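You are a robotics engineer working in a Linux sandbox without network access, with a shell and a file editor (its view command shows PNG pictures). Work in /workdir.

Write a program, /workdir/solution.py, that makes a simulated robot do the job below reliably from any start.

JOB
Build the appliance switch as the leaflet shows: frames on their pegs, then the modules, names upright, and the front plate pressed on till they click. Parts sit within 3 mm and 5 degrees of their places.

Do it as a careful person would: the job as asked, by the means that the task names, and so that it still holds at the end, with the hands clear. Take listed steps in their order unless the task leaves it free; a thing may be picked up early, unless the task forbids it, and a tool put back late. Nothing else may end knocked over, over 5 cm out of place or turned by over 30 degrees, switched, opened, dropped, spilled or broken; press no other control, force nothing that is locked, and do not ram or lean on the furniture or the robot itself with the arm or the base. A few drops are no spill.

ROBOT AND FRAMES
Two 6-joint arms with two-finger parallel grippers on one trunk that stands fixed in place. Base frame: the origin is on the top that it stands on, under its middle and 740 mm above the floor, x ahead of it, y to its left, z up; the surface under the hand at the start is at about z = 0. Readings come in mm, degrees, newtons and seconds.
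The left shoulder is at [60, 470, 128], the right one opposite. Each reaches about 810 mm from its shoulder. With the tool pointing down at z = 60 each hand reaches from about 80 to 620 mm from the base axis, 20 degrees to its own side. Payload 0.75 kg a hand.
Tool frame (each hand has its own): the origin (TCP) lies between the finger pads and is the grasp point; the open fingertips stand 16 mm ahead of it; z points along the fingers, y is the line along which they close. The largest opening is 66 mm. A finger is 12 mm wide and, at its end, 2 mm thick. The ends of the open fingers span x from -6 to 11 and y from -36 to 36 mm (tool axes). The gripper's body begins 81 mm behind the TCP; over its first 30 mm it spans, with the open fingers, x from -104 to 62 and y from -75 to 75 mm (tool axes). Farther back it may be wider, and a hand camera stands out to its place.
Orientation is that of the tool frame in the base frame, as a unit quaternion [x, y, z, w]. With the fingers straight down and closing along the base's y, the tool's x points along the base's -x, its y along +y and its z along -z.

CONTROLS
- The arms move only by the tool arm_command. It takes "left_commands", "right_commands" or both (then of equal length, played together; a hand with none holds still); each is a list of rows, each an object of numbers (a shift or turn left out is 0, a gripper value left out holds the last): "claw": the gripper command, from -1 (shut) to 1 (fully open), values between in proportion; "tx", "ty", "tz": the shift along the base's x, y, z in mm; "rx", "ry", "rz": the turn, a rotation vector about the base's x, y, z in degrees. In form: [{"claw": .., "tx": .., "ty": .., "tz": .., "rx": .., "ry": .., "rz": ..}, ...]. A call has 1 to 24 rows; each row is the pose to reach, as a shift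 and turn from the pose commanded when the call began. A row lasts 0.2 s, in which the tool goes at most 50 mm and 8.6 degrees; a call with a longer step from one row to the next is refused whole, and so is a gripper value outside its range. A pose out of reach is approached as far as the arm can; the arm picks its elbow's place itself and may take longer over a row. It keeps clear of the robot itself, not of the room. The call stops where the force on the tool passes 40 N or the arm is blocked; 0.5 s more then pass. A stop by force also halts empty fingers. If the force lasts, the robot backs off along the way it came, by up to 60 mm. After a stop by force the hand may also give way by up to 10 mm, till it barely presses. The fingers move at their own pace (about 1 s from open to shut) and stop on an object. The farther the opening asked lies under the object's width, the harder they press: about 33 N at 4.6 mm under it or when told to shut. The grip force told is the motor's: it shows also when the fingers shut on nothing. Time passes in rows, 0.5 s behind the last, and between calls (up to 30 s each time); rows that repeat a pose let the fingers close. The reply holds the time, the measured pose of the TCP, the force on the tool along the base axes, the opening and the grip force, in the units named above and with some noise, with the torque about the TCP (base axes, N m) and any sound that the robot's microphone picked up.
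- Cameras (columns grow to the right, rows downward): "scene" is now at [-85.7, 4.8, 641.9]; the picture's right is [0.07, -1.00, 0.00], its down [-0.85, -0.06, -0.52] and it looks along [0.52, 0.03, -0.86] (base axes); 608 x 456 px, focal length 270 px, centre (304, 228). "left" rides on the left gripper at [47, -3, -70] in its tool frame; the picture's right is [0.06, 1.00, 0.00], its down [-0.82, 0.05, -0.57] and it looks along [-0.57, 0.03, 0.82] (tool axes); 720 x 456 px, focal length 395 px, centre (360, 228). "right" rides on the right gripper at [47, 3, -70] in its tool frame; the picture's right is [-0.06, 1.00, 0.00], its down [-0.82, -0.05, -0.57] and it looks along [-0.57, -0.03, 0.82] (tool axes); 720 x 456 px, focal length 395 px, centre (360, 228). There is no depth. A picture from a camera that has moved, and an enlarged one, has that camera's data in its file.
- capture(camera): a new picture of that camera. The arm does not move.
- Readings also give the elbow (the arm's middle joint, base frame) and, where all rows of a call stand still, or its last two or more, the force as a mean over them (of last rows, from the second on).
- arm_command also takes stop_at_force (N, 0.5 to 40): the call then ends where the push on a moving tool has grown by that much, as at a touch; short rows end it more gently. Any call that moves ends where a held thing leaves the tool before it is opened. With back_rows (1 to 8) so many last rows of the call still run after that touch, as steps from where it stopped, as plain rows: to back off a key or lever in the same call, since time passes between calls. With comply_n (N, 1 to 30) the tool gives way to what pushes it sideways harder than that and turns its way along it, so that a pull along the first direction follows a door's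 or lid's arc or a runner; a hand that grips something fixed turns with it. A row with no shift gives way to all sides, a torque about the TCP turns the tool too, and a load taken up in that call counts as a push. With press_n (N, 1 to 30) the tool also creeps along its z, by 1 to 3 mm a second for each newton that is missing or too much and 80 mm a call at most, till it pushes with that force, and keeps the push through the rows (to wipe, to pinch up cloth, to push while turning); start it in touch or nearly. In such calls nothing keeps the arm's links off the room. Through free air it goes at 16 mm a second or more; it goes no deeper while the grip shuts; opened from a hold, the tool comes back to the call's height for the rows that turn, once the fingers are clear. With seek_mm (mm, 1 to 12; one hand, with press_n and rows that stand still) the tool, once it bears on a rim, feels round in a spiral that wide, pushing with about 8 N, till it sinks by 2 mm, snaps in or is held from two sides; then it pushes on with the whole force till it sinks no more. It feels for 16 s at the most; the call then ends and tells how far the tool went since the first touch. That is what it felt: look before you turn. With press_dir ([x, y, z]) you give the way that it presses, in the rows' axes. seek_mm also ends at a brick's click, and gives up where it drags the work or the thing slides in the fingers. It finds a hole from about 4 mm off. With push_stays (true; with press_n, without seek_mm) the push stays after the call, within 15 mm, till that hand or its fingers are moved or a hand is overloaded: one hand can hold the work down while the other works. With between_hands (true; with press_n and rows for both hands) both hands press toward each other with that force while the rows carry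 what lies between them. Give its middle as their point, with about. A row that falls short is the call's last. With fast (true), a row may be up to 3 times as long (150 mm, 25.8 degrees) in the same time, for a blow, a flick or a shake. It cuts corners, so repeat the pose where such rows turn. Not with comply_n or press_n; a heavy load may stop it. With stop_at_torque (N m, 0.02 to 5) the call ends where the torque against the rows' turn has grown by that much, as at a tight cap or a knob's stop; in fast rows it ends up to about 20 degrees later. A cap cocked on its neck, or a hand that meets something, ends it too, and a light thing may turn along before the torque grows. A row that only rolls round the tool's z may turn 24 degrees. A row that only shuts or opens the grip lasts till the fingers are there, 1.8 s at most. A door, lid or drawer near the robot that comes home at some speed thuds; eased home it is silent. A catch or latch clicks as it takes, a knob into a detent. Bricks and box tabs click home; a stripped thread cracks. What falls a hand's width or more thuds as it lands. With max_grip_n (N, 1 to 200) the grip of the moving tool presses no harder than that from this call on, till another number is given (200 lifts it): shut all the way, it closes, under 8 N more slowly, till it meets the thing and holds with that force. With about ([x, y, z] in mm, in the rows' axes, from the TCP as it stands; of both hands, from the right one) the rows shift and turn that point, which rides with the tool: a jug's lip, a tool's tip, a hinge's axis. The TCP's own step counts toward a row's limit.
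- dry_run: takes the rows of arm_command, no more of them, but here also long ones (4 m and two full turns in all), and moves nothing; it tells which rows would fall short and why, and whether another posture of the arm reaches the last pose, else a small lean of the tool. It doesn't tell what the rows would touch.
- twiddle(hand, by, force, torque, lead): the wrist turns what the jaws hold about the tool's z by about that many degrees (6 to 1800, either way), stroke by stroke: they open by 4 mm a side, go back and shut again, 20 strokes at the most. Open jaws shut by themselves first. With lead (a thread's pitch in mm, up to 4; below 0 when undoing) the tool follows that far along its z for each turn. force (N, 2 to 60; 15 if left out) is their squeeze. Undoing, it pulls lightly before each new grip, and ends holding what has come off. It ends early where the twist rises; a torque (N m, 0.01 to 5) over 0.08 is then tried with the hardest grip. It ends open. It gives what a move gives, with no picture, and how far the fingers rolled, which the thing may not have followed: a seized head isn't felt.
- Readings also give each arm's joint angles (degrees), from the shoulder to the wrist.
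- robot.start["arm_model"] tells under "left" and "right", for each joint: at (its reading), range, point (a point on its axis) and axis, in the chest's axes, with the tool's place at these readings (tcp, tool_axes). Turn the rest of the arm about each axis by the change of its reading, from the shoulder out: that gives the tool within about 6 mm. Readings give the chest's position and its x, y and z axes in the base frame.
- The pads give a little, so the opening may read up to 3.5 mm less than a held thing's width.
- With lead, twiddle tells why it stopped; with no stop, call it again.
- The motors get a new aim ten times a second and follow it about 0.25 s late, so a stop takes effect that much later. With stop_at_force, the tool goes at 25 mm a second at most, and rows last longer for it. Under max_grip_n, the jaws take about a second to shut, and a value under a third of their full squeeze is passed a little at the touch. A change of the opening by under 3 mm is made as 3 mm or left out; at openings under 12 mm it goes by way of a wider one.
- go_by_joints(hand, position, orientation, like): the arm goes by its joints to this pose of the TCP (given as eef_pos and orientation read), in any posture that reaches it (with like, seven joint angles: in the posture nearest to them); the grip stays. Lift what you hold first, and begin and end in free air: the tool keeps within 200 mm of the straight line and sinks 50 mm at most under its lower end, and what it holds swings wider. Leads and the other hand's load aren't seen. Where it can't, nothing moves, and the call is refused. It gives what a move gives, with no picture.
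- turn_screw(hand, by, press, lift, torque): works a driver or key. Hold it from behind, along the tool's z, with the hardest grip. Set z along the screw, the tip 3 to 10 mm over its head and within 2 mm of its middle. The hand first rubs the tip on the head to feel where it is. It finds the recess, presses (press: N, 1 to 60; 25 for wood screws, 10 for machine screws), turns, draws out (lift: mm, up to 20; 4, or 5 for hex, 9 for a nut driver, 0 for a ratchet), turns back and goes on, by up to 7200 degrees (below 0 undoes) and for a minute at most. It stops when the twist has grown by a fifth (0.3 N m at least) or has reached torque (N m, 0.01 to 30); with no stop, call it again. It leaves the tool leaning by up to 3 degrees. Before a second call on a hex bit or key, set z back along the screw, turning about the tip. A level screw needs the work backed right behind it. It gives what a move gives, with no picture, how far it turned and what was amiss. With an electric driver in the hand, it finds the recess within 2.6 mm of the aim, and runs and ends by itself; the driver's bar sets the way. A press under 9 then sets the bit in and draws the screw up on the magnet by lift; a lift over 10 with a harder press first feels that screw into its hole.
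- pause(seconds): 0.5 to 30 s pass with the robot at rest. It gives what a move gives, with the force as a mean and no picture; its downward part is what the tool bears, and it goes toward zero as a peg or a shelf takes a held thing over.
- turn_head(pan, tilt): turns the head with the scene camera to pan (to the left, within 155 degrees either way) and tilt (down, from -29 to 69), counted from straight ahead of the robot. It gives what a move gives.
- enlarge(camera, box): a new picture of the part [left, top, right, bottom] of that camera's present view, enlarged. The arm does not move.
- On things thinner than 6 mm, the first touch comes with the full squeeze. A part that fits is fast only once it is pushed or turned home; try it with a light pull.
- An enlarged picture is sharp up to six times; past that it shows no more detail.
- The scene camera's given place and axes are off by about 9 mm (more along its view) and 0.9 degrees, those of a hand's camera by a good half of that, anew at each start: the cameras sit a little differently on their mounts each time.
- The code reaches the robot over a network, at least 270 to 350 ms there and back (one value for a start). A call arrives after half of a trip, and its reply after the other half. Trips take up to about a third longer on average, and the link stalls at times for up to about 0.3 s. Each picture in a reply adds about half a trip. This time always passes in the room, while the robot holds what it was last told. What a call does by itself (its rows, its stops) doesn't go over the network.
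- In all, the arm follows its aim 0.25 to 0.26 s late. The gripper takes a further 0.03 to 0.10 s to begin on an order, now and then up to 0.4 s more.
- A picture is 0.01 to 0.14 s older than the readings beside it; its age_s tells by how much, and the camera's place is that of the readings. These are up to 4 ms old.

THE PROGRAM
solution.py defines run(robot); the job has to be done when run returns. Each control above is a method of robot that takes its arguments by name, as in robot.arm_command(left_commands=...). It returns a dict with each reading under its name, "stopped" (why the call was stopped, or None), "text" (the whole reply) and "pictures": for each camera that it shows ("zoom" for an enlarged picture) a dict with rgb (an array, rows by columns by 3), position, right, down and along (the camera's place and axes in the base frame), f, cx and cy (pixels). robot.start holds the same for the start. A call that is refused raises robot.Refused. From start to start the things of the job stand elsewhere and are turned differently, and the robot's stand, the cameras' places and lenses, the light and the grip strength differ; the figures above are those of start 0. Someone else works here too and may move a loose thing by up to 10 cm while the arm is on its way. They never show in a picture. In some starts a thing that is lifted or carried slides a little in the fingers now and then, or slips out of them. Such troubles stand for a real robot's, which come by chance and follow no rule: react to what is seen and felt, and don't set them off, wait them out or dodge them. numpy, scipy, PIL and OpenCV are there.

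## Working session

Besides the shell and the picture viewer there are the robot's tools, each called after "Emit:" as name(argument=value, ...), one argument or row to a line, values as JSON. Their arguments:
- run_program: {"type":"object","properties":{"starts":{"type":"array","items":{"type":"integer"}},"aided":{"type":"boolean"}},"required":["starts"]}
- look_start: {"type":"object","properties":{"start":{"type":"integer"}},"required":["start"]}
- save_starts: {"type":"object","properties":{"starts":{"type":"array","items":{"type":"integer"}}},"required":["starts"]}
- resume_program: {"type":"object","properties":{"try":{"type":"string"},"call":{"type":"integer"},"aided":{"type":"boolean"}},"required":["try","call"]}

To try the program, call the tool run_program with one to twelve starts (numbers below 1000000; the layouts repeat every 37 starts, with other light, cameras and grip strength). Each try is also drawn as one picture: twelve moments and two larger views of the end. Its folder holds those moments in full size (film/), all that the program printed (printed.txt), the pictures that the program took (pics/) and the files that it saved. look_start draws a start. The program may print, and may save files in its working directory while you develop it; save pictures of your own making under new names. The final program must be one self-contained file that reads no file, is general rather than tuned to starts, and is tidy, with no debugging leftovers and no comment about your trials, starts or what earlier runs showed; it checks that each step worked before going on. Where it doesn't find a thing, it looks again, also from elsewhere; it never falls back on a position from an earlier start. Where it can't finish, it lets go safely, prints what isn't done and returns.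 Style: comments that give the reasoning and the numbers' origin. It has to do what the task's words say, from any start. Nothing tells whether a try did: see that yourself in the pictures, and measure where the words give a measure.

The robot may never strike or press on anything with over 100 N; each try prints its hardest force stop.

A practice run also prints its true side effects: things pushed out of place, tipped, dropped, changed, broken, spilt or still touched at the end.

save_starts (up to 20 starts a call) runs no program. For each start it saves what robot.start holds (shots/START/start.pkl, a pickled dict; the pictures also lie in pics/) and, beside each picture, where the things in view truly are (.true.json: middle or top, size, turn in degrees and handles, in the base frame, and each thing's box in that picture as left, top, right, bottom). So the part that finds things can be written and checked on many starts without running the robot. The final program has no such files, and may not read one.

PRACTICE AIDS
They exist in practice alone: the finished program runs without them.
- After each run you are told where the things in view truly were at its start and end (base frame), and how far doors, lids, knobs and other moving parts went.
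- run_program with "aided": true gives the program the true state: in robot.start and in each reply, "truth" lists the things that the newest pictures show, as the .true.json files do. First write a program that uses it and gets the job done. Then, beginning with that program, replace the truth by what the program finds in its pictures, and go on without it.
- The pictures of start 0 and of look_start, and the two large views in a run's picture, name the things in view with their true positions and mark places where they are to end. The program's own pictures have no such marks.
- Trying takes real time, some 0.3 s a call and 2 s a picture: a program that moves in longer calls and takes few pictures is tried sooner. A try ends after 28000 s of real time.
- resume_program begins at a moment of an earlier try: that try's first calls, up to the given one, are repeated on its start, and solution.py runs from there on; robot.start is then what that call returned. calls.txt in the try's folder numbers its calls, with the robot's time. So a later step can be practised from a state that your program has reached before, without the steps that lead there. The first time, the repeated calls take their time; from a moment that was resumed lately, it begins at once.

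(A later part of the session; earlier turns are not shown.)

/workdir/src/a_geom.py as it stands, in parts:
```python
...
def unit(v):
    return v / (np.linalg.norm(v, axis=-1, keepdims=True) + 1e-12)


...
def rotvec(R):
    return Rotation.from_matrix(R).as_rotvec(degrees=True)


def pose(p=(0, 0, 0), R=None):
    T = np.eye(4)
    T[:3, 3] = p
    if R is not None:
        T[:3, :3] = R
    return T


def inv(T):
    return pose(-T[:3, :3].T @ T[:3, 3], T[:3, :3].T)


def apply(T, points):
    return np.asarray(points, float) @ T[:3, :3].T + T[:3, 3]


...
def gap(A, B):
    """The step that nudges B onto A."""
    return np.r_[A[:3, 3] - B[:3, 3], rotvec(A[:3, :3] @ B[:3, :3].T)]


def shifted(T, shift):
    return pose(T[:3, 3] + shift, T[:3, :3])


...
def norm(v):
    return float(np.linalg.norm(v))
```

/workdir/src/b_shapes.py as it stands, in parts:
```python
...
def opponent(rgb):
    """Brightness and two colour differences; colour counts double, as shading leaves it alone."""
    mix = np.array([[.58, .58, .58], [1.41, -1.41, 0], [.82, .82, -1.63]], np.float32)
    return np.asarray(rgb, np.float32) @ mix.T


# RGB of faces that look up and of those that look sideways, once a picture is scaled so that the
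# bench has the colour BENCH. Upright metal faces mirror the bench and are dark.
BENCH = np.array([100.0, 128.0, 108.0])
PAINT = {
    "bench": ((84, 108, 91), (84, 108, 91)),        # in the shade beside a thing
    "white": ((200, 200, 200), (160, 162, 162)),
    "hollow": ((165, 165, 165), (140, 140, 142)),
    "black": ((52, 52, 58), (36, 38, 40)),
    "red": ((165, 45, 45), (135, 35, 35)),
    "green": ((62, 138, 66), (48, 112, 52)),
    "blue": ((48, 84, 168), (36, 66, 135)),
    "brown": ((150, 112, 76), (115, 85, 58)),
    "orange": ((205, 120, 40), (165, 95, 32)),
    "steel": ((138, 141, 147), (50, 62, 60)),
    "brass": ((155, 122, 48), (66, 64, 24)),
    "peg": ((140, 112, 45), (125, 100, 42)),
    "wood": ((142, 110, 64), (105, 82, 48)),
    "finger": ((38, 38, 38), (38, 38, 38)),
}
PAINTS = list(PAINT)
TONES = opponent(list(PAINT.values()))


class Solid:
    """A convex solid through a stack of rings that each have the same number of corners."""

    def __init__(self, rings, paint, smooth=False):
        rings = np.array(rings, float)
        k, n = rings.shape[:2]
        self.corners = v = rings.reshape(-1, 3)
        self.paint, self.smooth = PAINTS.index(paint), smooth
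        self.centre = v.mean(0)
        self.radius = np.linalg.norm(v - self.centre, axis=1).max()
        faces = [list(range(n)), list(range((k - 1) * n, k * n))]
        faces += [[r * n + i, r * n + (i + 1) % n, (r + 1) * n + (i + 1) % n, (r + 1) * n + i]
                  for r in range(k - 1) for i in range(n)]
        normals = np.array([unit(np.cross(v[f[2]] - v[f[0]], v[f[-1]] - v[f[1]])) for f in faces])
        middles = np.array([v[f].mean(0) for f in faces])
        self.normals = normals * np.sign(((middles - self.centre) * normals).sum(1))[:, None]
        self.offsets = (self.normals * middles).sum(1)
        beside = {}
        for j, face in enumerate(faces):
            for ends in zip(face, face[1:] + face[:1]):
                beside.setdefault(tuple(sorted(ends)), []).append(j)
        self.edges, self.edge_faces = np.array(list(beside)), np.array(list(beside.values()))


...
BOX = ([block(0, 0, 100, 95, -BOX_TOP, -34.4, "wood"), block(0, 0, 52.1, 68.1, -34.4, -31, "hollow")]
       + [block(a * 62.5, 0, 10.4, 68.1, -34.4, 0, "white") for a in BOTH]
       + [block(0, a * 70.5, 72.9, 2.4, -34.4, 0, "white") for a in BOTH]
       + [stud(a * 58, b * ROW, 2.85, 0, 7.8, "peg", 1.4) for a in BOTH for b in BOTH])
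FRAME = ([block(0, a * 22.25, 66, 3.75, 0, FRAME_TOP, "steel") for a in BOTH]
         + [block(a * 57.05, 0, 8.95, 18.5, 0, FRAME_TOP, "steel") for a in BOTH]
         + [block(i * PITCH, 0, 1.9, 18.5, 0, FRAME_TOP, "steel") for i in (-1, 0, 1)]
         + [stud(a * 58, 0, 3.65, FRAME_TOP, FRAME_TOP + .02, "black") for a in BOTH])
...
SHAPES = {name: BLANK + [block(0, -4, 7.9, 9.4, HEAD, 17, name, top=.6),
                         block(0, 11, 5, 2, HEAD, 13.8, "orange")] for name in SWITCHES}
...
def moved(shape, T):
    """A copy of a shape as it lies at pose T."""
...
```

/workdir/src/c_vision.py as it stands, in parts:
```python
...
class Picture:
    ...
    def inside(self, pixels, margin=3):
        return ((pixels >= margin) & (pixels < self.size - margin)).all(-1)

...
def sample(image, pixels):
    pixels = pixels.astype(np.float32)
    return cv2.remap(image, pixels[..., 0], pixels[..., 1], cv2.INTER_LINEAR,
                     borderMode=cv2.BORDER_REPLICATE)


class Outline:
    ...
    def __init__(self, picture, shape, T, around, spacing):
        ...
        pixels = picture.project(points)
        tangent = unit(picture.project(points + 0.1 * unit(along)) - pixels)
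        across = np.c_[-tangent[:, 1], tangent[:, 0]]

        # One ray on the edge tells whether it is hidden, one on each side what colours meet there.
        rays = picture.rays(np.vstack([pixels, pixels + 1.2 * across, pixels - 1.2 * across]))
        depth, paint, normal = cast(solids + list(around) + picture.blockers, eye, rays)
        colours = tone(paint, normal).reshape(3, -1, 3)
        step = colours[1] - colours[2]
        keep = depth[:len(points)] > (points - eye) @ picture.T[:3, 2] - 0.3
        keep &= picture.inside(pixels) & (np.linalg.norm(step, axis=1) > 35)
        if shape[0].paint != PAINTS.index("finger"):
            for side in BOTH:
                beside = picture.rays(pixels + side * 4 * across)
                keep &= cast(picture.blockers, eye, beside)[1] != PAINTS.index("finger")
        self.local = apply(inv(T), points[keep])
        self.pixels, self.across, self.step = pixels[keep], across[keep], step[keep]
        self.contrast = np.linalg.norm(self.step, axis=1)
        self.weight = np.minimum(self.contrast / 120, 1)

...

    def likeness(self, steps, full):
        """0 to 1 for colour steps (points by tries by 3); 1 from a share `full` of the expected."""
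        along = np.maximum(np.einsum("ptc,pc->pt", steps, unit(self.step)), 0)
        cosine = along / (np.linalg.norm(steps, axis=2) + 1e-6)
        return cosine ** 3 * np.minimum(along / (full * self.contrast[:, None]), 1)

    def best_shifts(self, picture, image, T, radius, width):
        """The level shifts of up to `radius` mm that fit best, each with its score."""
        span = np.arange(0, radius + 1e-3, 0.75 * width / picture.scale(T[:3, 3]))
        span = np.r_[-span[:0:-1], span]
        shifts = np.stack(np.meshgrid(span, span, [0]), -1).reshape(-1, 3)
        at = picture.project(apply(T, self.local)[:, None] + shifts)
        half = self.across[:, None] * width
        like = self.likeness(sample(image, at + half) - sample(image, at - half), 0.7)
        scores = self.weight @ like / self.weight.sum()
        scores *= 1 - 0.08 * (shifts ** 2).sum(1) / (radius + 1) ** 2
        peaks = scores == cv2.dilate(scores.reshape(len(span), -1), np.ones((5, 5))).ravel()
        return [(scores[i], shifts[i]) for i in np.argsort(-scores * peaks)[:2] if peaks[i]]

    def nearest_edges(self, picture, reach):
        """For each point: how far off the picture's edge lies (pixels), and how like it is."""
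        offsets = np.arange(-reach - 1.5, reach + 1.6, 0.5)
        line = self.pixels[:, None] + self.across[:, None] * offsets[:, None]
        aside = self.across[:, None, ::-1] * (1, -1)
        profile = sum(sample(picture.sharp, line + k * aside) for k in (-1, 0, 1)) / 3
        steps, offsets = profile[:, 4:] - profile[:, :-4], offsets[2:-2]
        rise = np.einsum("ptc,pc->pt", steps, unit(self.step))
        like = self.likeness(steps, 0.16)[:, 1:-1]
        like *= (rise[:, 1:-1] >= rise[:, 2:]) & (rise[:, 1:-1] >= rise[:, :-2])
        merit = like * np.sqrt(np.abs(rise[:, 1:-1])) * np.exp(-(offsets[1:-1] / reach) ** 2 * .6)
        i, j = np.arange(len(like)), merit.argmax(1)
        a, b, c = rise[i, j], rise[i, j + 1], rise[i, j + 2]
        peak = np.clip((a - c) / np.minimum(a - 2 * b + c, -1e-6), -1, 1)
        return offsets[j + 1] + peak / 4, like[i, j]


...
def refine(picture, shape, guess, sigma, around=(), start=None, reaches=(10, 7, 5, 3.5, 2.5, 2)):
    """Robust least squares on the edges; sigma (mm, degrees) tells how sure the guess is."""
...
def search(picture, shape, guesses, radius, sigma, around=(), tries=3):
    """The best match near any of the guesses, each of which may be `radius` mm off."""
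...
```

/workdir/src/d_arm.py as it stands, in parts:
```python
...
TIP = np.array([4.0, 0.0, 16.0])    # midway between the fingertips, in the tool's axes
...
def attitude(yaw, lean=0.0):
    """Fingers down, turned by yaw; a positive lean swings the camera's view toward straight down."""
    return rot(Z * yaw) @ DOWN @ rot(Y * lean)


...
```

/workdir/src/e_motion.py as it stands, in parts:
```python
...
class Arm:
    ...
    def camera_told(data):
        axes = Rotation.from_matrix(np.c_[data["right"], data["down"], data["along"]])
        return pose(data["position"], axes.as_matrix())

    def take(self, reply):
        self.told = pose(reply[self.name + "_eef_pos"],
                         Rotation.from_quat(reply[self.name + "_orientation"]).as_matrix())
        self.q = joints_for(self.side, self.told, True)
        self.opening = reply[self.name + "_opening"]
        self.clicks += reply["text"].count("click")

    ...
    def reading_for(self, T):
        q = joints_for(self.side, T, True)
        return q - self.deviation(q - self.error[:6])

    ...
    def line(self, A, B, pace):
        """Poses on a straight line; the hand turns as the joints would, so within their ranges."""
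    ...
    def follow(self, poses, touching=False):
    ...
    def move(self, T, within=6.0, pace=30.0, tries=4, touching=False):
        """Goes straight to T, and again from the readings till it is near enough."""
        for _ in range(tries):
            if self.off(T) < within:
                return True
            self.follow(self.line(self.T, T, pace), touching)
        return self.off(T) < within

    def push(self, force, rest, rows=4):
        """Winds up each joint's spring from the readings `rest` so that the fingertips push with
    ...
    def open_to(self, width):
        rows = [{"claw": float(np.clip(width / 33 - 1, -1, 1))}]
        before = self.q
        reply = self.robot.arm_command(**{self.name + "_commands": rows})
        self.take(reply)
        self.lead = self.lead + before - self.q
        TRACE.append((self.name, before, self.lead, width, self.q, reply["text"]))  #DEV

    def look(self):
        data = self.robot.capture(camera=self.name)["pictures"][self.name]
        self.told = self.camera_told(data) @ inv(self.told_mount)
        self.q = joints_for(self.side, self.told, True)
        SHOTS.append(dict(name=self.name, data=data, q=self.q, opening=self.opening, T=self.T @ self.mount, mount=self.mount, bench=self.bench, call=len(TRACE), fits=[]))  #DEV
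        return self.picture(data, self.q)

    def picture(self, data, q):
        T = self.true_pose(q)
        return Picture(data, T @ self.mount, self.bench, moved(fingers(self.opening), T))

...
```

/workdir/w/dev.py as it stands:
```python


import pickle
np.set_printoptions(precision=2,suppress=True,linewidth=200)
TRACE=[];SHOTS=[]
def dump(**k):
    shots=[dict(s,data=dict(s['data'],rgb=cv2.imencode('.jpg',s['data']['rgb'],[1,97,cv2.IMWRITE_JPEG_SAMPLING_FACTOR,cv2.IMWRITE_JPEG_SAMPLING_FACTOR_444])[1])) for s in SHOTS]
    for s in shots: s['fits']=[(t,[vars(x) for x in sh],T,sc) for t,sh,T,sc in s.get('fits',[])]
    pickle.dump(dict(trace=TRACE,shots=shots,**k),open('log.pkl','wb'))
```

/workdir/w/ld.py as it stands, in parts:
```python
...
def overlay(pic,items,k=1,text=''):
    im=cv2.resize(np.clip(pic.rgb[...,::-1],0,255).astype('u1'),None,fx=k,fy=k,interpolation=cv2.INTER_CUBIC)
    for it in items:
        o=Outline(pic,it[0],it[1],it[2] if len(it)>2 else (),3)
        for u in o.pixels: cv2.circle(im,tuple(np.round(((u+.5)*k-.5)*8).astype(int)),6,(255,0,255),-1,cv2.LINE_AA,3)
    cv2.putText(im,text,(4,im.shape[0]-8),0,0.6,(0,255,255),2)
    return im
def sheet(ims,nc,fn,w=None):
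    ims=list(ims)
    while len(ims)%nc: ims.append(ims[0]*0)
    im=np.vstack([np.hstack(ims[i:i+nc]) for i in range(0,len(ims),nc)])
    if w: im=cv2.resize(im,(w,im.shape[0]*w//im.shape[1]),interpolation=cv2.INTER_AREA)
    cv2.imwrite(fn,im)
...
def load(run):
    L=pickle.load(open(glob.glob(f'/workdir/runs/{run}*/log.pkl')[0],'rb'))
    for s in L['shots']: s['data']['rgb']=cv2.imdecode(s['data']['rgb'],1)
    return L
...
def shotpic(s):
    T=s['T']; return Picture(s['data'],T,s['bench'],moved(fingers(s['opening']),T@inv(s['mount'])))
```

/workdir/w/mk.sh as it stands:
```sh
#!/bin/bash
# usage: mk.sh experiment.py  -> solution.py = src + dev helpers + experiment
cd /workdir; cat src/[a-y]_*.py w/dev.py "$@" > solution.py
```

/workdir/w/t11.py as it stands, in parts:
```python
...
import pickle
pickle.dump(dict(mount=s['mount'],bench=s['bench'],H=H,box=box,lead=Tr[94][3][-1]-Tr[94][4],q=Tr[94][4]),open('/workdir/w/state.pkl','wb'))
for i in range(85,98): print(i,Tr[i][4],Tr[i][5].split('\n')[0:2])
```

```bash
cd /workdir && cat > w/xlib.py <<'E'
def fit(p,shape,m,tag):
    SHOTS[-1].setdefault('fits',[]).append((tag,list(shape),m.T,m.score)); return m
def grasp(z,flip,lean):
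    R=attitude(flip,lean); return pose(np.array([0,0,z+7*abs(np.sin(np.radians(lean)))])-R@TIP,R)
def extra(reply_text):
    return [l for l in reply_text.split('\n') if not l.startswith(('left_','right_','chest','head','t:','left joints','right joints'))]
def status(a,tag,ref=None):
    t=TRACE[-1][-1]; f=[l for l in t.split('\n') if l.startswith(a.name+'_wrist_force') or l.startswith(a.name+'_mean')]
    g=gap(a.T,ref); g[:3]=apply(a.T,TIP)-apply(ref,TIP)
    print('  ',tag,g,f[-1].split(':')[1],'o',a.opening,'lead',a.lead,extra(t))
def revive(robot,name,error,mount,bench,lead):
    a=Arm.__new__(Arm); a.robot,a.name,a.side=robot,name,1 if name=='right' else -1
    a.lead=np.array(lead); a.doubt=np.full(6,.02); a.error=np.array(error); a.load=[]; a.clicks=0; a.take(robot.start)
    a.mount=np.array(mount); a.bench=np.array(bench)
    d=robot.capture(camera=name)['pictures'][name]; a.told_mount=inv(a.told)@a.camera_told(d); return a
def run(robot):
    try: go(robot)
    finally: dump()
E
python - <<'E'
import pickle
S=pickle.load(open('/workdir/w/state.pkl','rb'))
open('/workdir/w/st11.py','w').write('ST='+repr({k:v.tolist() for k,v in S.items()})+'\nST={k:np.array(v) for k,v in ST.items()}\nERR=[-1.81,-0.39,0.18,4.49,-0.84,-2.42,0,0.29,0.01,0.15,-0.51,0]\n')
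E
cat > w/x5.py <<'E'
def go(robot):
    R=revive(robot,'right',ERR,ST['mount'],ST['bench'],ST['lead']); box=ST['box']; H=ST['H']
    built=list(BOX)+moved(FRAME,pose((0,30,0)))+moved(FRAME,pose((0,-30,0))); local=pose((-37.5,30,8)); S=SHAPES['red']
    T=box@local@inv(H)
    def h(): return (apply(R.T,TIP)-apply(T,TIP))[2]
    def see(tag):
        p=R.look(); m=fit(p,S,refine(p,S,R.T@H,(2,2,2,3,3,3),moved(built,box)),'held'); p.blockers+=moved(S,m.T)
        b=fit(p,built,refine(p,built,box,(1,1,1,.4,.4,.4),reaches=(5,3.5,2.5,2)),'box')
        rel=inv(b.T@local)@m.T
        print('   SEE',tag,round(m.score,2),round(b.score,2),'foot',apply(rel,(0,0,-22)),'rot',rotvec(rel[:3,:3]),'slip',gap(inv(R.T)@m.T,H)); return inv(R.T)@m.T
    for d in ((0,0),(1,0),(-1,0),(0,1),(0,-1),(2,0),(-2,0)):
        off=box[:3,:3]@np.r_[d,0]; print('offset',d)
        R.move(shifted(T,Z*26+off),1.0,3,3)
        hh=h()
        for i in range(5):
            R.follow(R.line(R.T,shifted(T,Z*max(hh-4,13)+off),2),True); status(R,'down',T); 
            stuck=h()>hh-1; hh=h()
            if hh<15 or stuck and i>1: break
        H=see('end'); T=box@local@inv(H)
        R.move(shifted(T,Z*28+off),3,4,2,True)
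    print('deep')
    R.move(shifted(T,Z*26),1.0,3,3); hh=h()
    for i in range(10):
        R.follow(R.line(R.T,shifted(T,Z*(hh-5)),2),True); status(R,'down',T); hh=h()
    see('deep')
    for F in (8,12,16,20,24,28,32,36):
        R.push(-F*Z,R.reading_for(shifted(T,Z*h()))); status(R,'%dN'%F,T)
        if R.clicks: break
    see('pushed')
    R.push(0*Z,R.q); status(R,'0N',T); R.open_to(44); R.move(shifted(R.T,Z*15),4,4,1); R.move(T@pose((0,0,-45)),8); R.look()
E
w/mk.sh w/xlib.py w/st11.py w/x5.py
```

```text
(no output)
```

Emit:
resume_program(
  try="011_start0",
  call=115,
  aided=true,
)

```text
start 0: the program ran to its end; ended at 363 s after 82 calls; force stops 0; side effects: none; picture: runs/012_start0/film.png
truly, at the start (base frame, mm): grid frame middle [153.0, 73.0, 4.0], turned -92.0 degrees; grid frame middle [376.0, 179.0, 12.0], turned -93.0 degrees; red switch module middle [445.0, -231.0, 20.0], turned -48.0 degrees; fuse module middle [153.0, -220.0, 18.0], turned -103.0 degrees; black switch module middle [352.0, -193.0, 20.0], turned -92.0 degrees; fuse module middle [311.0, -260.0, 18.0], turned -48.0 degrees; blue switch module middle [454.0, -378.0, 20.0], turned -98.0 degrees; fuse module middle [297.0, -326.0, 18.0], turned -82.0 degrees; green switch module middle [453.0, -288.0, 20.0], turned -80.0 degrees; fuse module middle [261.0, -399.0, 18.0], turned -78.0 degrees; brass front plate middle [281.0, 399.0, 8.0], turned 30.0 degrees; grid switch leaflet middle [587.0, 53.0, 133.0], turned -79.0 degrees
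truly, at the end (base frame, mm): grid frame middle [260.0, -60.0, 50.0], turned -90.0 degrees; grid frame middle [319.0, -60.0, 50.0], turned -90.0 degrees; red switch module middle [319.0, -23.0, 52.0], turned -90.0 degrees; fuse module middle [153.0, -220.0, 18.0], turned -103.0 degrees; black switch module middle [352.0, -193.0, 20.0], turned -92.0 degrees; fuse module middle [311.0, -260.0, 18.0], turned -48.0 degrees; blue switch module middle [454.0, -378.0, 20.0], turned -98.0 degrees; fuse module middle [297.0, -326.0, 18.0], turned -82.0 degrees; green switch module middle [453.0, -288.0, 20.0], turned -80.0 degrees; fuse module middle [261.0, -399.0, 18.0], turned -78.0 degrees; brass front plate middle [281.0, 399.0, 8.0], turned 30.0 degrees; grid switch leaflet middle [587.0, 53.0, 133.0], turned -79.0 degrees; valve actuator middle [265.0, 825.0, 26.0], turned -90.0 degrees
[ 0.6   0.08 22.74  0.14 -0.17 -0.18]  [0.39, 0.36, 2.62] o 32.8 lead [ 0.    0.77  0.38  0.18  0.02 -0.4 ] []
   down [-0.9  -0.16 16.68 -0.24  0.32  0.34]  [-2.37, -2.62, 0.53] o 32.8 lead [-0.    0.43  0.59 -0.14 -0.47  0.13] []
   down [-0.39  0.06 15.1  -0.01  0.25  0.13]  [-0.34, -0.22, 6.55] o 32.8 lead [ 0.05  0.76  0.88 -0.27 -0.84  0.33] []
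   down [-0.18 -0.04 14.7  -0.01  0.25  0.12]  [0.32, -0.24, 9.13] o 32.8 lead [ 0.28  0.79  1.01 -0.24 -1.03  0.35] []
   down [-0.14 -0.03 14.6   0.07  0.16  0.1 ]  [0.17, 0.11, 8.9] o 32.8 lead [ 0.28  0.88  0.9  -0.22 -0.9   0.31] []
   down [-0.14 -0.13 14.5   0.07  0.16  0.1 ]  [-0.15, -0.77, 8.85] o 32.8 lead [ 0.28  0.93  0.87 -0.22 -0.89  0.34] []
   down [-0.32 -0.21 13.53  0.15  0.23  0.09]  [0.68, 0.81, 7.74] o 32.8 lead [ 0.31  0.93  0.69 -0.36 -0.68  0.43] []
   down [-0.32 -0.21 13.43  0.15  0.23  0.09]  [0.82, -0.01, 8.3] o 32.8 lead [ 0.32  0.99  0.77 -0.37 -0.82  0.37] []
   down [-0.32 -0.21 13.23  0.15  0.23  0.09]  [0.53, 0.33, 9.0] o 32.8 lead [ 0.32  0.98  0.76 -0.37 -0.81  0.37] []
   down [-0.16 -0.18 12.26  0.31  0.23 -0.01]  [-0.04, -1.12, 7.53] o 32.8 lead [ 0.36  1.02  0.52 -0.48 -0.46  0.39] []
   SEE deep 0.8 0.38 foot [ 1.11  0.75 -9.57] rot [-0.24 -0.43  0.03] slip [ 0.17  0.04 -0.05 -0.12  0.73  0.01]
   8N [-0.33 -0.16 12.01 -0.27 -0.    0.23]  [-1.55, -2.63, 4.28] o 32.8 lead [-0.07  1.13  1.03 -0.27  0.34  0.09] []
   12N [-1.52 -0.19  8.9  -0.36  0.08  0.21]  [3.04, 6.99, 8.15] o 32.8 lead [-0.18  1.48  1.   -0.47  1.    0.  ] []
   16N [-1.53 -0.01  7.6  -0.45  0.15  0.29]  [2.18, 5.24, 13.14] o 32.8 lead [-0.18  1.94  1.71 -0.66  0.81  0.02] []
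   20N [-1.87 -0.76  3.6  -0.68  0.39  0.29]  [1.85, 5.25, 14.8] o 32.8 lead [-0.14  2.18  1.92 -0.93  1.12  0.09] []
   24N [-1.92 -1.02  0.67 -0.78  0.31  0.25]  [3.0, 8.46, 18.39] o 32.8 lead [-0.18  2.73  2.31 -0.95  1.24 -0.07] ['heard: snap']
   28N [-1.86 -1.01  0.57 -0.69  0.18  0.47]  [5.56, 12.14, 27.16] o 32.8 lead [-0.18  3.44  2.77 -1.1   1.27  0.1 ] []
   32N [-1.86 -1.01  0.57 -0.69  0.18  0.47]  [6.1, 11.91, 29.9] o 32.8 lead [-0.18  3.91  3.1  -1.29  1.56  0.1 ] []
   36N [-1.86 -1.11  0.57 -0.69  0.18  0.47]  [7.19, 14.53, 33.44] o 32.8 lead [-0.17  4.39  3.4  -1.48  1.87  0.11] []
   SEE pushed 0.69 0.36 foot [  0.29  -0.79 -21.29] rot [0.49 1.13 0.39] slip [-0.58 -0.13  0.05  0.47 -1.62  0.22]
   0N [-1.92 -0.77  0.3  -0.53  0.17  0.46]  [-0.04, 1.73, -4.06] o 32.8 lead [ 0.02 -0.09  0.04 -0.1   0.1   0.08] []
```

```bash
cd /workdir && head -50 runs/012_start0/printed.txt | cut -c1-150
```

```text
offset (0, 0)
   down [-0.7   0.59 21.58  0.17  0.26 -0.02]  [1.08, 1.59, 3.2] o 32.8 lead [ 0.01  0.55  0.33 -0.28  0.04  0.32] []
   down [-0.27  0.42 18.34 -0.01  0.27 -0.13]  [0.63, 1.24, 2.92] o 32.8 lead [ 0.01  0.52  0.69 -0.27 -0.42 -0.08] []
   down [-0.56 -0.06 15.48  0.15  0.2   0.14]  [-1.44, -1.24, 4.29] o 32.8 lead [ 0.04  0.77  0.37 -0.38 -0.2   0.1 ] []
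   down [-0.46 -0.1  15.04  0.06  0.15 -0.03]  [-1.61, -4.14, 4.09] o 32.8 lead [ 0.22  0.81  0.47 -0.23 -0.38  0.2 ] []
   SEE end 0.8 0.5 foot [ 0.76  1.07 -7.34] rot [-0.64  0.24  0.07] slip [ 0.14  0.04 -0.1  -0.14  0.37  0.01]
offset (1, 0)
   down [-0.95 -1.49 21.76 -0.04  0.16  0.26]  [-2.21, -2.73, 1.12] o 32.8 lead [ 0.    0.69  0.22 -0.12 -0.12  0.14] []
   down [-0.09 -1.36 18.82 -0.14  0.13 -0.09]  [0.38, 0.62, 2.54] o 32.8 lead [ 0.01  0.66  0.59 -0.04 -0.46  0.04] []
   down [-0.15 -1.02 15.66  0.17  0.13 -0.31]  [0.37, 0.33, 4.23] o 32.8 lead [ 0.03  0.75  0.29 -0.09 -0.   -0.4 ] []
   down [-0.14 -1.02 15.57  0.18  0.1  -0.16]  [-1.82, -3.38, 4.66] o 32.8 lead [ 0.26  0.88  0.45 -0.2  -0.29 -0.32] []
   SEE end 0.8 0.48 foot [ 0.77  1.24 -7.08] rot [-0.28  1.41 -0.14] slip [-0.18 -0.01  0.09  0.01 -0.94 -0.  ]
offset (-1, 0)
   down [ 0.56  0.7  21.89 -0.09  0.13 -0.05]  [-1.05, -0.47, 2.06] o 32.8 lead [-0.11  0.54  0.57 -0.01 -0.3  -0.19] []
   down [ 0.16  1.15 21.12  0.14  0.    0.15]  [0.04, -0.17, 8.38] o 32.8 lead [ 0.26  0.84  0.67 -0.1  -0.47 -0.04] []
   down [ 0.06  1.05 20.92  0.14  0.01  0.07]  [-0.31, -1.88, 7.16] o 32.8 lead [ 0.25  0.87  0.68 -0.17 -0.52  0.27] []
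   SEE end 0.8 0.49 foot [-1.04  1.85 -1.53] rot [-0.15  0.76  0.04] slip [-0.08  0.   -0.06  0.05 -0.37  0.02]
offset (0, 1)
   down [ 1.33 -0.46 22.33 -0.12  0.17  0.04]  [-0.56, -1.21, 1.83] o 32.8 lead [ 0.3   0.5   0.53 -0.07 -0.31 -0.08] []
   down [-0.02  0.92 20.67  0.27  0.06  0.06]  [0.95, 1.65, 8.0] o 32.8 lead [ 0.14  0.86  0.45 -0.29 -0.15  0.02] []
   down [-0.02  0.92 20.67  0.27  0.06  0.06]  [-0.14, 2.29, 9.5] o 32.8 lead [-0.27  0.95  0.63 -0.24 -0.42  0.  ] []
   SEE end 0.79 0.5 foot [-0.52  1.56 -1.85] rot [-0.52  0.52  0.12] slip [ 0.01 -0.   -0.01  0.03  0.07  0.01]
offset (0, -1)
   down [-0.38  0.91 23.24  0.33 -0.25 -0.23]  [0.61, 1.34, 2.82] o 32.8 lead [-0.01  0.85  0.47  0.16  0.07 -0.49] []
   down [-0.38  1.09 21.63  0.25 -0.17 -0.22]  [0.48, 1.41, 3.22] o 32.8 lead [-0.    0.76  0.59  0.15 -0.08 -0.51] []
   down [-0.55  0.59 20.54  0.26 -0.22  0.08]  [2.09, 2.61, 6.37] o 32.8 lead [ 0.02  0.85  0.52  0.12 -0.11 -0.17] []
   down [-0.45  0.42 20.37  0.35 -0.14 -0.  ]  [2.41, 2.63, 8.99] o 32.8 lead [ 0.07  0.98  0.53 -0.01 -0.15  0.04] []
   SEE end 0.78 0.49 foot [-0.33  1.22 -2.09] rot [-0.16  0.58 -0.04] slip [ 0.01  0.   -0.   -0.04  0.06  0.03]
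offset (2, 0)
   down [ 0.19 -2.08 22.66  0.21 -0.15 -0.18]  [0.65, 1.6, 2.86] o 32.8 lead [ 0.02  0.87  0.11  0.02  0.27 -0.1 ] []
   down [-1.1  -1.12 18.94  0.3   0.2   0.07]  [-1.51, -1.38, 1.9] o 32.8 lead [-0.02  0.72  0.27 -0.33  0.13  0.01] []
   down [-0.67 -0.93 16.74  0.46  0.01  0.09]  [-1.2, -0.67, 2.28] o 32.8 lead [ 0.    0.88  0.27 -0.41  0.17  0.43] []
   down [-0.56 -0.84 16.23  0.45  0.02  0.01]  [-0.4, -0.93, 3.74] o 32.8 lead [-0.    0.94  0.44 -0.37 -0.07  0.26] []
   SEE end 0.8 0.5 foot [ 0.87  0.9  -6.43] rot [-0.52  1.34  0.19] slip [-0.04  0.03  0.01 -0.14 -0.37 -0.1 ]
offset (-2, 0)
   down [-0.09  2.43 23.27  0.41 -0.21  0.32]  [0.6, 1.98, 2.96] o 32.8 lead [-0.19  0.93  0.02 -0.11  0.38  0.22] []
   down [-0.47  1.98 22.34  0.16 -0.09  0.17]  [-5.29, -8.82, 2.74] o 32.8 lead [-0.04  0.98  0.03 -0.09 -0.16  0.35] []
   down [ 0.36  3.68 22.32  0.64 -0.1  -0.01]  [1.66, 3.09, 8.0] o 32.8 lead [ 0.07  0.95  0.55 -0.3   0.03  0.35] []
   SEE end 0.81 0.49 foot [-3.72  2.13 -0.1 ] rot [ 0.01  1.45 -0.1 ] slip [-0.1  -0.03 -0.06  0.16 -0.47  0.03]
deep
   down [ 0.6   0.08 22.74  0.14 -0.17 -0.18]  [0.39, 0.36, 2.62] o 32.8 lead [ 0.    0.77  0.38  0.18  0.02 -0.4 ] []
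   down [-0.9  -0.16 16.68 -0.24  0.32  0.34]  [-2.37, -2.62, 0.53] o 32.8 lead [-0.    0.43  0.59 -0.14 -0.47  0.13] []
   down [-0.39  0.06 15.1  -0.01  0.25  0.13]  [-0.34, -0.22, 6.55] o 32.8 lead [ 0.05  0.76  0.88 -0.27 -0.84  0.33] []
   down [-0.18 -0.04 14.7  -0.01  0.25  0.12]  [0.32, -0.24, 9.13] o 32.8 lead [ 0.28  0.79  1.01 -0.24 -1.03  0.35] []
   down [-0.14 -0.03 14.6   0.07  0.16  0.1 ]  [0.17, 0.11, 8.9] o 32.8 lead [ 0.28  0.88  0.9  -0.22 -0.9   0.31] []
   down [-0.14 -0.13 14.5   0.07  0.16  0.1 ]  [-0.15, -0.77, 8.85] o 32.8 lead [ 0.28  0.93  0.87 -0.22 -0.89  0.34] []
   down [-0.32 -0.21 13.53  0.15  0.23  0.09]  [0.68, 0.81, 7.74] o 32.8 lead [ 0.31  0.93  0.69 -0.36 -0.68  0.43] []
   down [-0.32 -0.21 13.43  0.15  0.23  0.09]  [0.82, -0.01, 8.3] o 32.8 lead [ 0.32  0.99  0.77 -0.37 -0.82  0.37] []
   down [-0.32 -0.21 13.23  0.15  0.23  0.09]  [0.53, 0.33, 9.0] o 32.8 lead [ 0.32  0.98  0.76 -0.37 -0.81  0.37] []
   down [-0.16 -0.18 12.26  0.31  0.23 -0.01]  [-0.04, -1.12, 7.53] o 32.8 lead [ 0.36  1.02  0.52 -0.48 -0.46  0.39] []
```

```bash
cd /workdir && python - <<'E'
s=open('src/b_shapes.py').read()
old=s[s.index("# RGB of faces that look up"):s.index("class Solid")]
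new='''# RGB of faces that look up and of those that look sideways, once a picture is scaled so that the
# bench has the colour BENCH; then the share by which shade or reflections change the brightness.
BENCH = np.array([100.0, 128.0, 108.0])
PAINT = {
    "bench": ((84, 108, 91), (84, 108, 91), 0),         # in the shade beside a thing
    "white": ((195, 195, 195), (150, 152, 152), 0.1),
    "hollow": ((135, 135, 135), (125, 125, 127), 0.25),
    "black": ((52, 52, 58), (36, 38, 40), 0),
    "red": ((165, 45, 45), (135, 35, 35), 0),
    "green": ((62, 138, 66), (48, 112, 52), 0),
    "blue": ((48, 84, 168), (36, 66, 135), 0),
    "brown": ((150, 112, 76), (115, 85, 58), 0),
    "orange": ((205, 120, 40), (165, 95, 32), 0),
    "steel": ((150, 153, 159), (72, 82, 81), 0.45),
    "brass": ((155, 122, 48), (66, 64, 24), 0.4),
    "peg": ((140, 112, 45), (125, 100, 42), 0.3),
    "wood": ((142, 110, 64), (105, 82, 48), 0),
    "finger": ((38, 38, 38), (38, 38, 38), 0),
}
PAINTS = list(PAINT)
TONES = opponent([paint[:2] for paint in PAINT.values()])
SHEEN = np.array([paint[2] for paint in PAINT.values()])


'''
s=s.replace(old,new)
open('src/b_shapes.py','w').write(s)
s=open('src/c_vision.py').read()
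s=s.replace('''        step = colours[1] - colours[2]
        keep = depth[:len(points)] > (points - eye) @ picture.T[:3, 2] - 0.3
        keep &= picture.inside(pixels) & (np.linalg.norm(step, axis=1) > 35)
''','''        step = colours[1] - colours[2]
        # Two solids that join in one face show no edge; any other step may vary by this much.
        seam = (paint.reshape(3, -1)[1] == paint.reshape(3, -1)[2]) & (np.abs(step).sum(1) < 20)
        play = (colours * SHEEN[paint].reshape(3, -1, 1))[1:].sum(0)
        contrast = np.hypot(np.linalg.norm(step, axis=1), 0.5 * np.linalg.norm(play, axis=1))
        keep = depth[:len(points)] > (points - eye) @ picture.T[:3, 2] - 0.3
        keep &= picture.inside(pixels) & (contrast > 40) & ~seam
''')
s=s.replace('''        self.contrast = np.linalg.norm(self.step, axis=1)
''','''        self.play, self.contrast = play[keep], contrast[keep]
''')
old=s[s.index("    def likeness"):s.index("    def best_shifts")]
new='''    def likeness(self, steps, full):
        """For colour steps (points by tries by 3): their size in the expected sense, and 0 to 1
        for how like the expected they are, with 1 from a share `full` of its size."""
        step, play = self.step[:, None], self.play[:, None]
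        share = ((steps / min(3 * full, 1) - step) * play).sum(2) / ((play ** 2).sum(2) + 1)
        rise = np.maximum((steps * unit(step + play * np.clip(share, -1, 1)[..., None])).sum(2), 0)
        cosine = rise / (np.linalg.norm(steps, axis=2) + 1e-6)
        return rise, cosine ** 3 * np.minimum(rise / (full * self.contrast[:, None]), 1)

'''
s=s.replace(old,new)
s=s.replace("like = self.likeness(sample(image, at + half) - sample(image, at - half), 0.7)","like = self.likeness(sample(image, at + half) - sample(image, at - half), 0.7)[1]")
s=s.replace('''        rise = np.einsum("ptc,pc->pt", steps, unit(self.step))
        like = self.likeness(steps, 0.16)[:, 1:-1]
        like *= (rise''','''        rise, like = self.likeness(steps, 0.16)
        like = like[:, 1:-1] * (rise''')
open('src/c_vision.py','w').write(s)
E
cat > w/t12.py <<'E'
exec(open('/workdir/w/ld.py').read())
L=load('012'); S=L['shots']
local=pose((-37.5,30,8)); M=SHAPES['red']
built=list(BOX)+moved(FRAME,pose((0,30,0)))+moved(FRAME,pose((0,-30,0)))
ims=[]
for i,s in enumerate(S[:9]):
    p=shotpic(s); T=s['fits'][0][2]; box=s['fits'][1][2]
    m=refine(p,M,T,(2,2,2,3,3,3),moved(built,box),reaches=(5,3.5,2.5,2)); p.blockers+=moved(M,m.T)
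    b=search(p,built,[box],4,(2,2,2,.7,.7,.7))
    f=refine(p,FRAME,b.T@pose((0,30,0)),(.7,.7,.3,.2,.2,.5),moved(list(BOX)+moved(FRAME,pose((0,-30,0))),b.T),reaches=(4,3,2.5,2))
    rel=inv(b.T@local)@m.T; rel2=inv(f.T@pose((-37.5,0,8)))@m.T
    print(i,round(m.score,2),round(b.score,2),round(f.score,2),f.points,'box foot',apply(rel,(0,0,-22)),'frame foot',apply(rel2,(0,0,-22)),rotvec(rel2[:3,:3]),gap(inv(b.T)@f.T,pose((0,30,0))))
    if i in(0,2):
        p.blockers=p.blockers[:2]
        ims.append(overlay(p,[(M,m.T,moved(built,b.T)),(built,b.T,moved(M,m.T))],3,str(i))[:800,450:2160])
sheet(ims,1,'w/a.png')
E
python w/t12.py
```

```text
Traceback (most recent call last):
  File "/workdir/w/t12.py", line 8, in <module>
    m=refine(p,M,T,(2,2,2,3,3,3),moved(built,box),reaches=(5,3.5,2.5,2)); p.blockers+=moved(M,m.T)
  File "/workdir/src/c_vision.py", line 166, in refine
    offsets, like = outline.nearest_edges(picture, reach)
                    ~~~~~~~~~~~~~~~~~~~~~^^^^^^^^^^^^^^^^
  File "/workdir/src/c_vision.py", line 143, in nearest_edges
    like = like[:, 1:-1] * (rise[:, 1:-1] >= rise[:, 2:]) & (rise[:, 1:-1] >= rise[:, :-2])
           ~~~~~~~~~~~~~~~~~~~~~~~~~~~~~~~~~~~~~~~~~~~~~~~^~~~~~~~~~~~~~~~~~~~~~~~~~~~~~~~~
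TypeError: ufunc 'bitwise_and' not supported for the input types, and the inputs could not be safely coerced to any supported types according to the casting rule ''safe''
```

View /workdir/w/a.png

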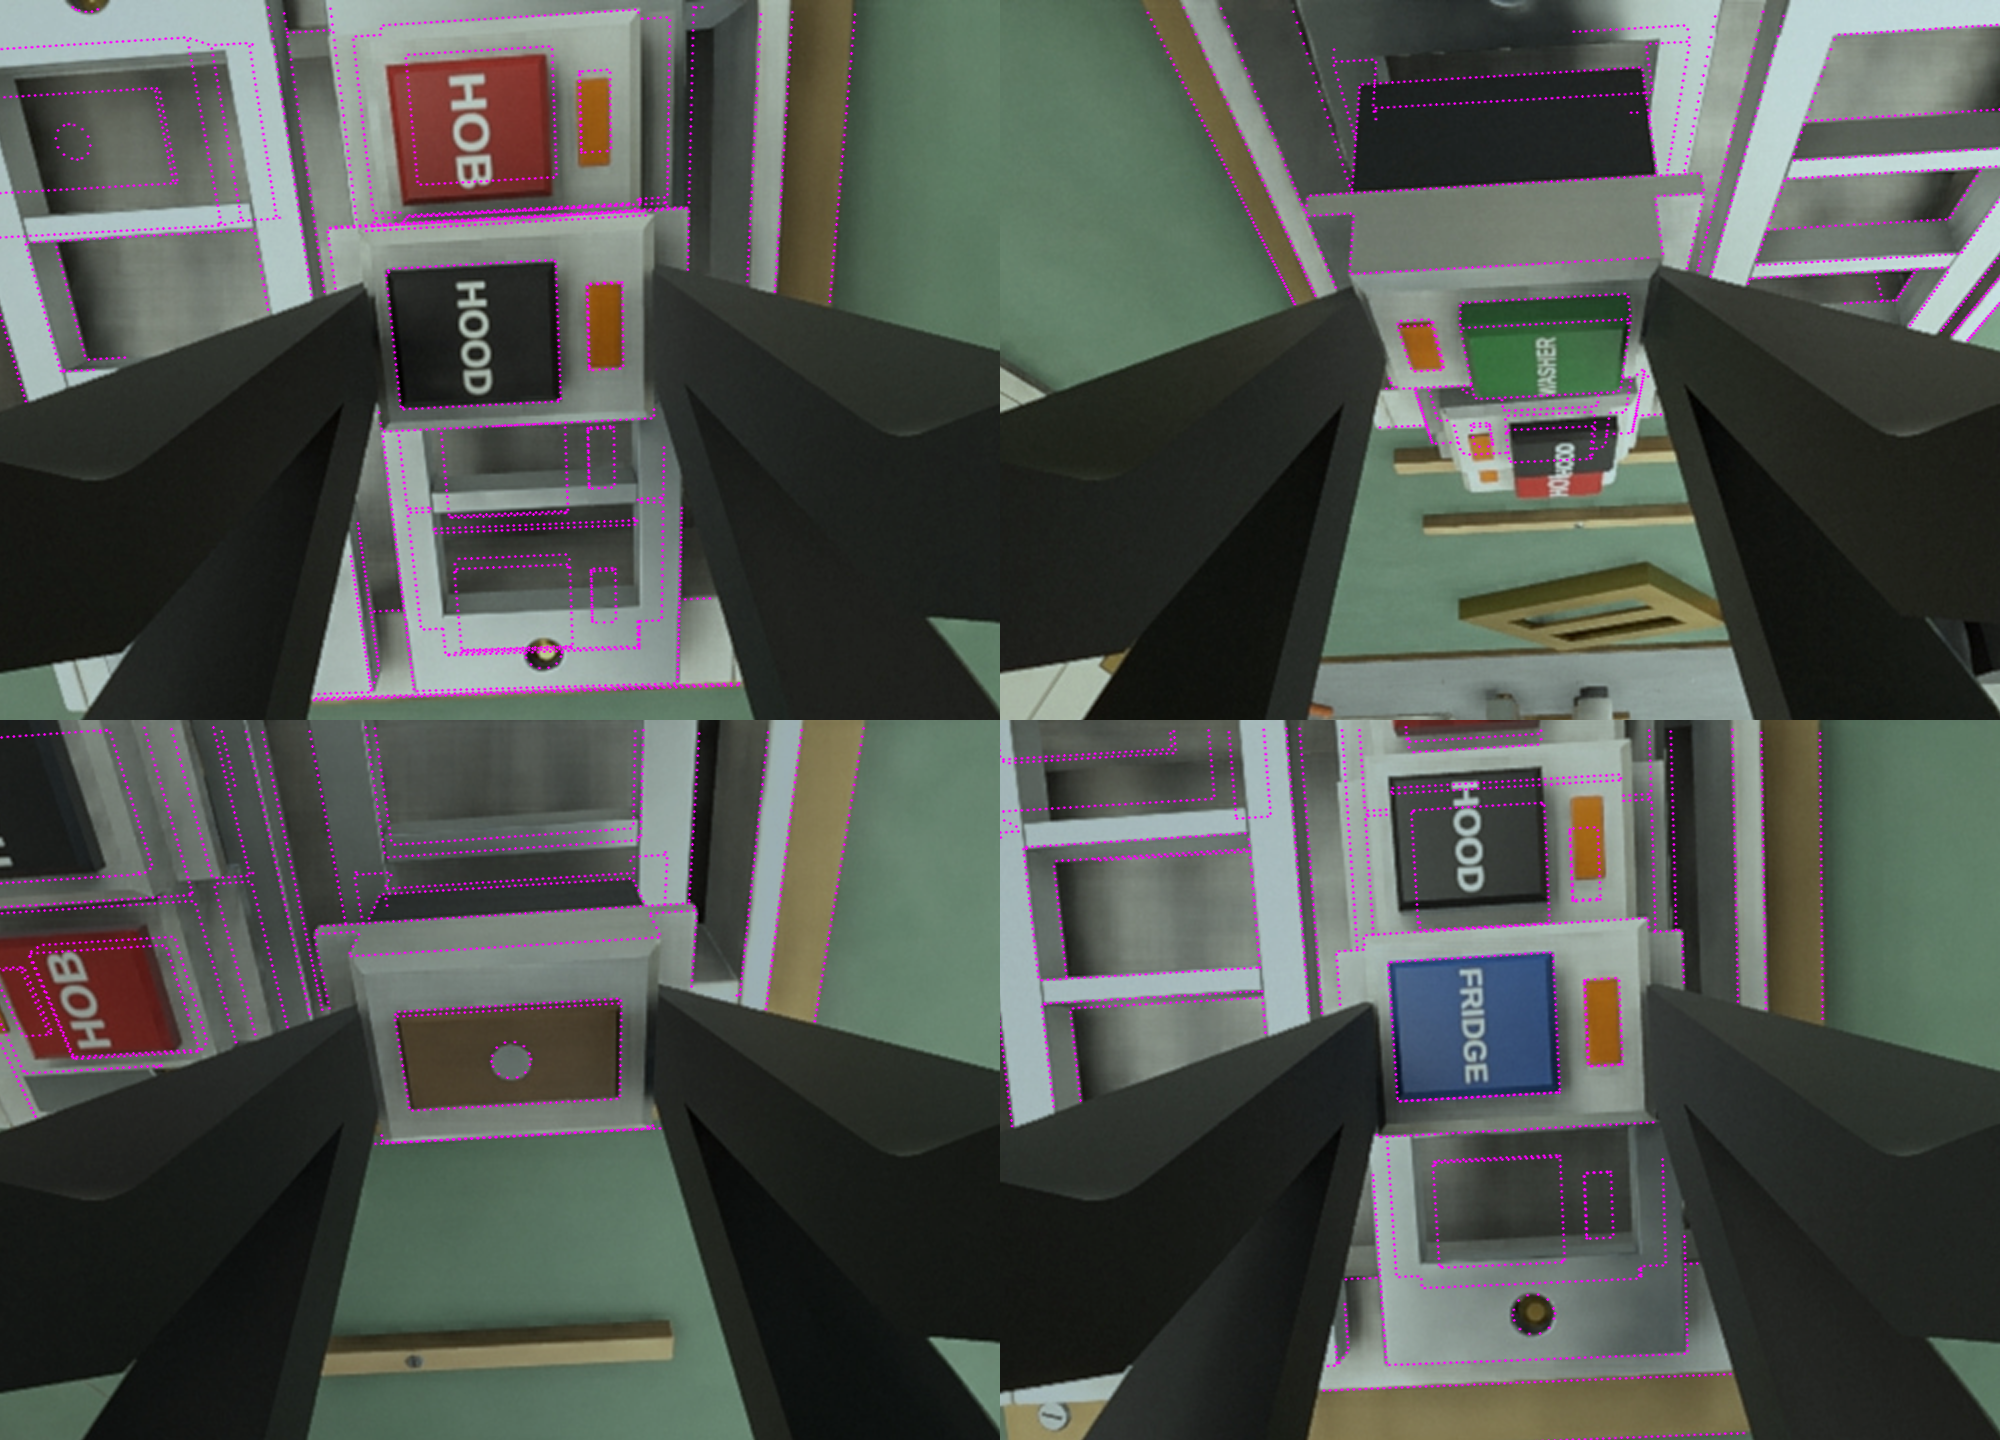

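```bash
cd /workdir && sed -i 's/like = like\[:, 1:-1\] \* (rise\[:, 1:-1\] >= rise\[:, 2:\]) & (rise/like = like[:, 1:-1] * (rise[:, 1:-1] >= rise[:, 2:]) * (rise/' src/c_vision.py && sed -i "s#sheet(ims,1,'w/a.png')#sheet(ims,1,'w/a.png',1300)#" w/t12.py && python w/t12.py
```

```text
0 0.8 0.6 0.57 181 box foot [ 0.51  1.   -7.25] frame foot [ 0.62  0.08 -6.91] [-0.59  0.7   0.64] [-0.11  0.63 -0.28  0.04 -0.1  -0.44]
1 0.8 0.57 0.61 192 box foot [ 0.07  1.02 -6.8 ] frame foot [-0.11  0.22 -6.48] [-0.27  2.1   0.22] [ 0.18  0.9  -0.3   0.06 -0.02  0.16]
2 0.81 0.61 0.65 189 box foot [-1.08  1.89 -1.47] frame foot [-0.99  0.94 -1.11] [-0.41  1.34  0.12] [-0.09  0.97 -0.32  0.09 -0.06  0.02]
3 0.8 0.6 0.62 186 box foot [-0.61  1.53 -1.83] frame foot [-0.59  0.59 -1.49] [-0.6   0.96  0.26] [-0.01  0.9  -0.31  0.06 -0.05 -0.07]
4 0.79 0.6 0.6 183 box foot [-0.4   1.24 -2.04] frame foot [-0.32  0.21 -1.64] [-0.34  1.09  0.32] [-0.07  0.88 -0.33  0.04 -0.09 -0.23]
5 0.8 0.56 0.61 190 box foot [ 0.25  0.71 -6.23] frame foot [-0.09  0.15 -5.91] [-0.33  1.73  0.31] [ 0.34  0.73 -0.33  0.08  0.    0.26]
6 0.82 0.61 0.64 193 box foot [-3.74  2.19 -0.08] frame foot [-3.81  1.23  0.25] [-0.24  1.59  0.01] [ 0.07  0.97 -0.32  0.07 -0.03 -0.01]
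7 0.8 0.59 0.62 214 box foot [  0.48   1.13 -10.13] frame foot [ 0.48  0.21 -9.7 ] [-0.61  0.42  0.29] [ 0.01  0.9  -0.41  0.06 -0.03 -0.02]
8 0.79 0.68 0.71 246 box foot [ -0.2   -0.44 -21.76] frame foot [ -0.2   -0.38 -21.72] [-0.2   1.85  0.71] [-0.   -0.05 -0.01  0.05 -0.04  0.03]
```

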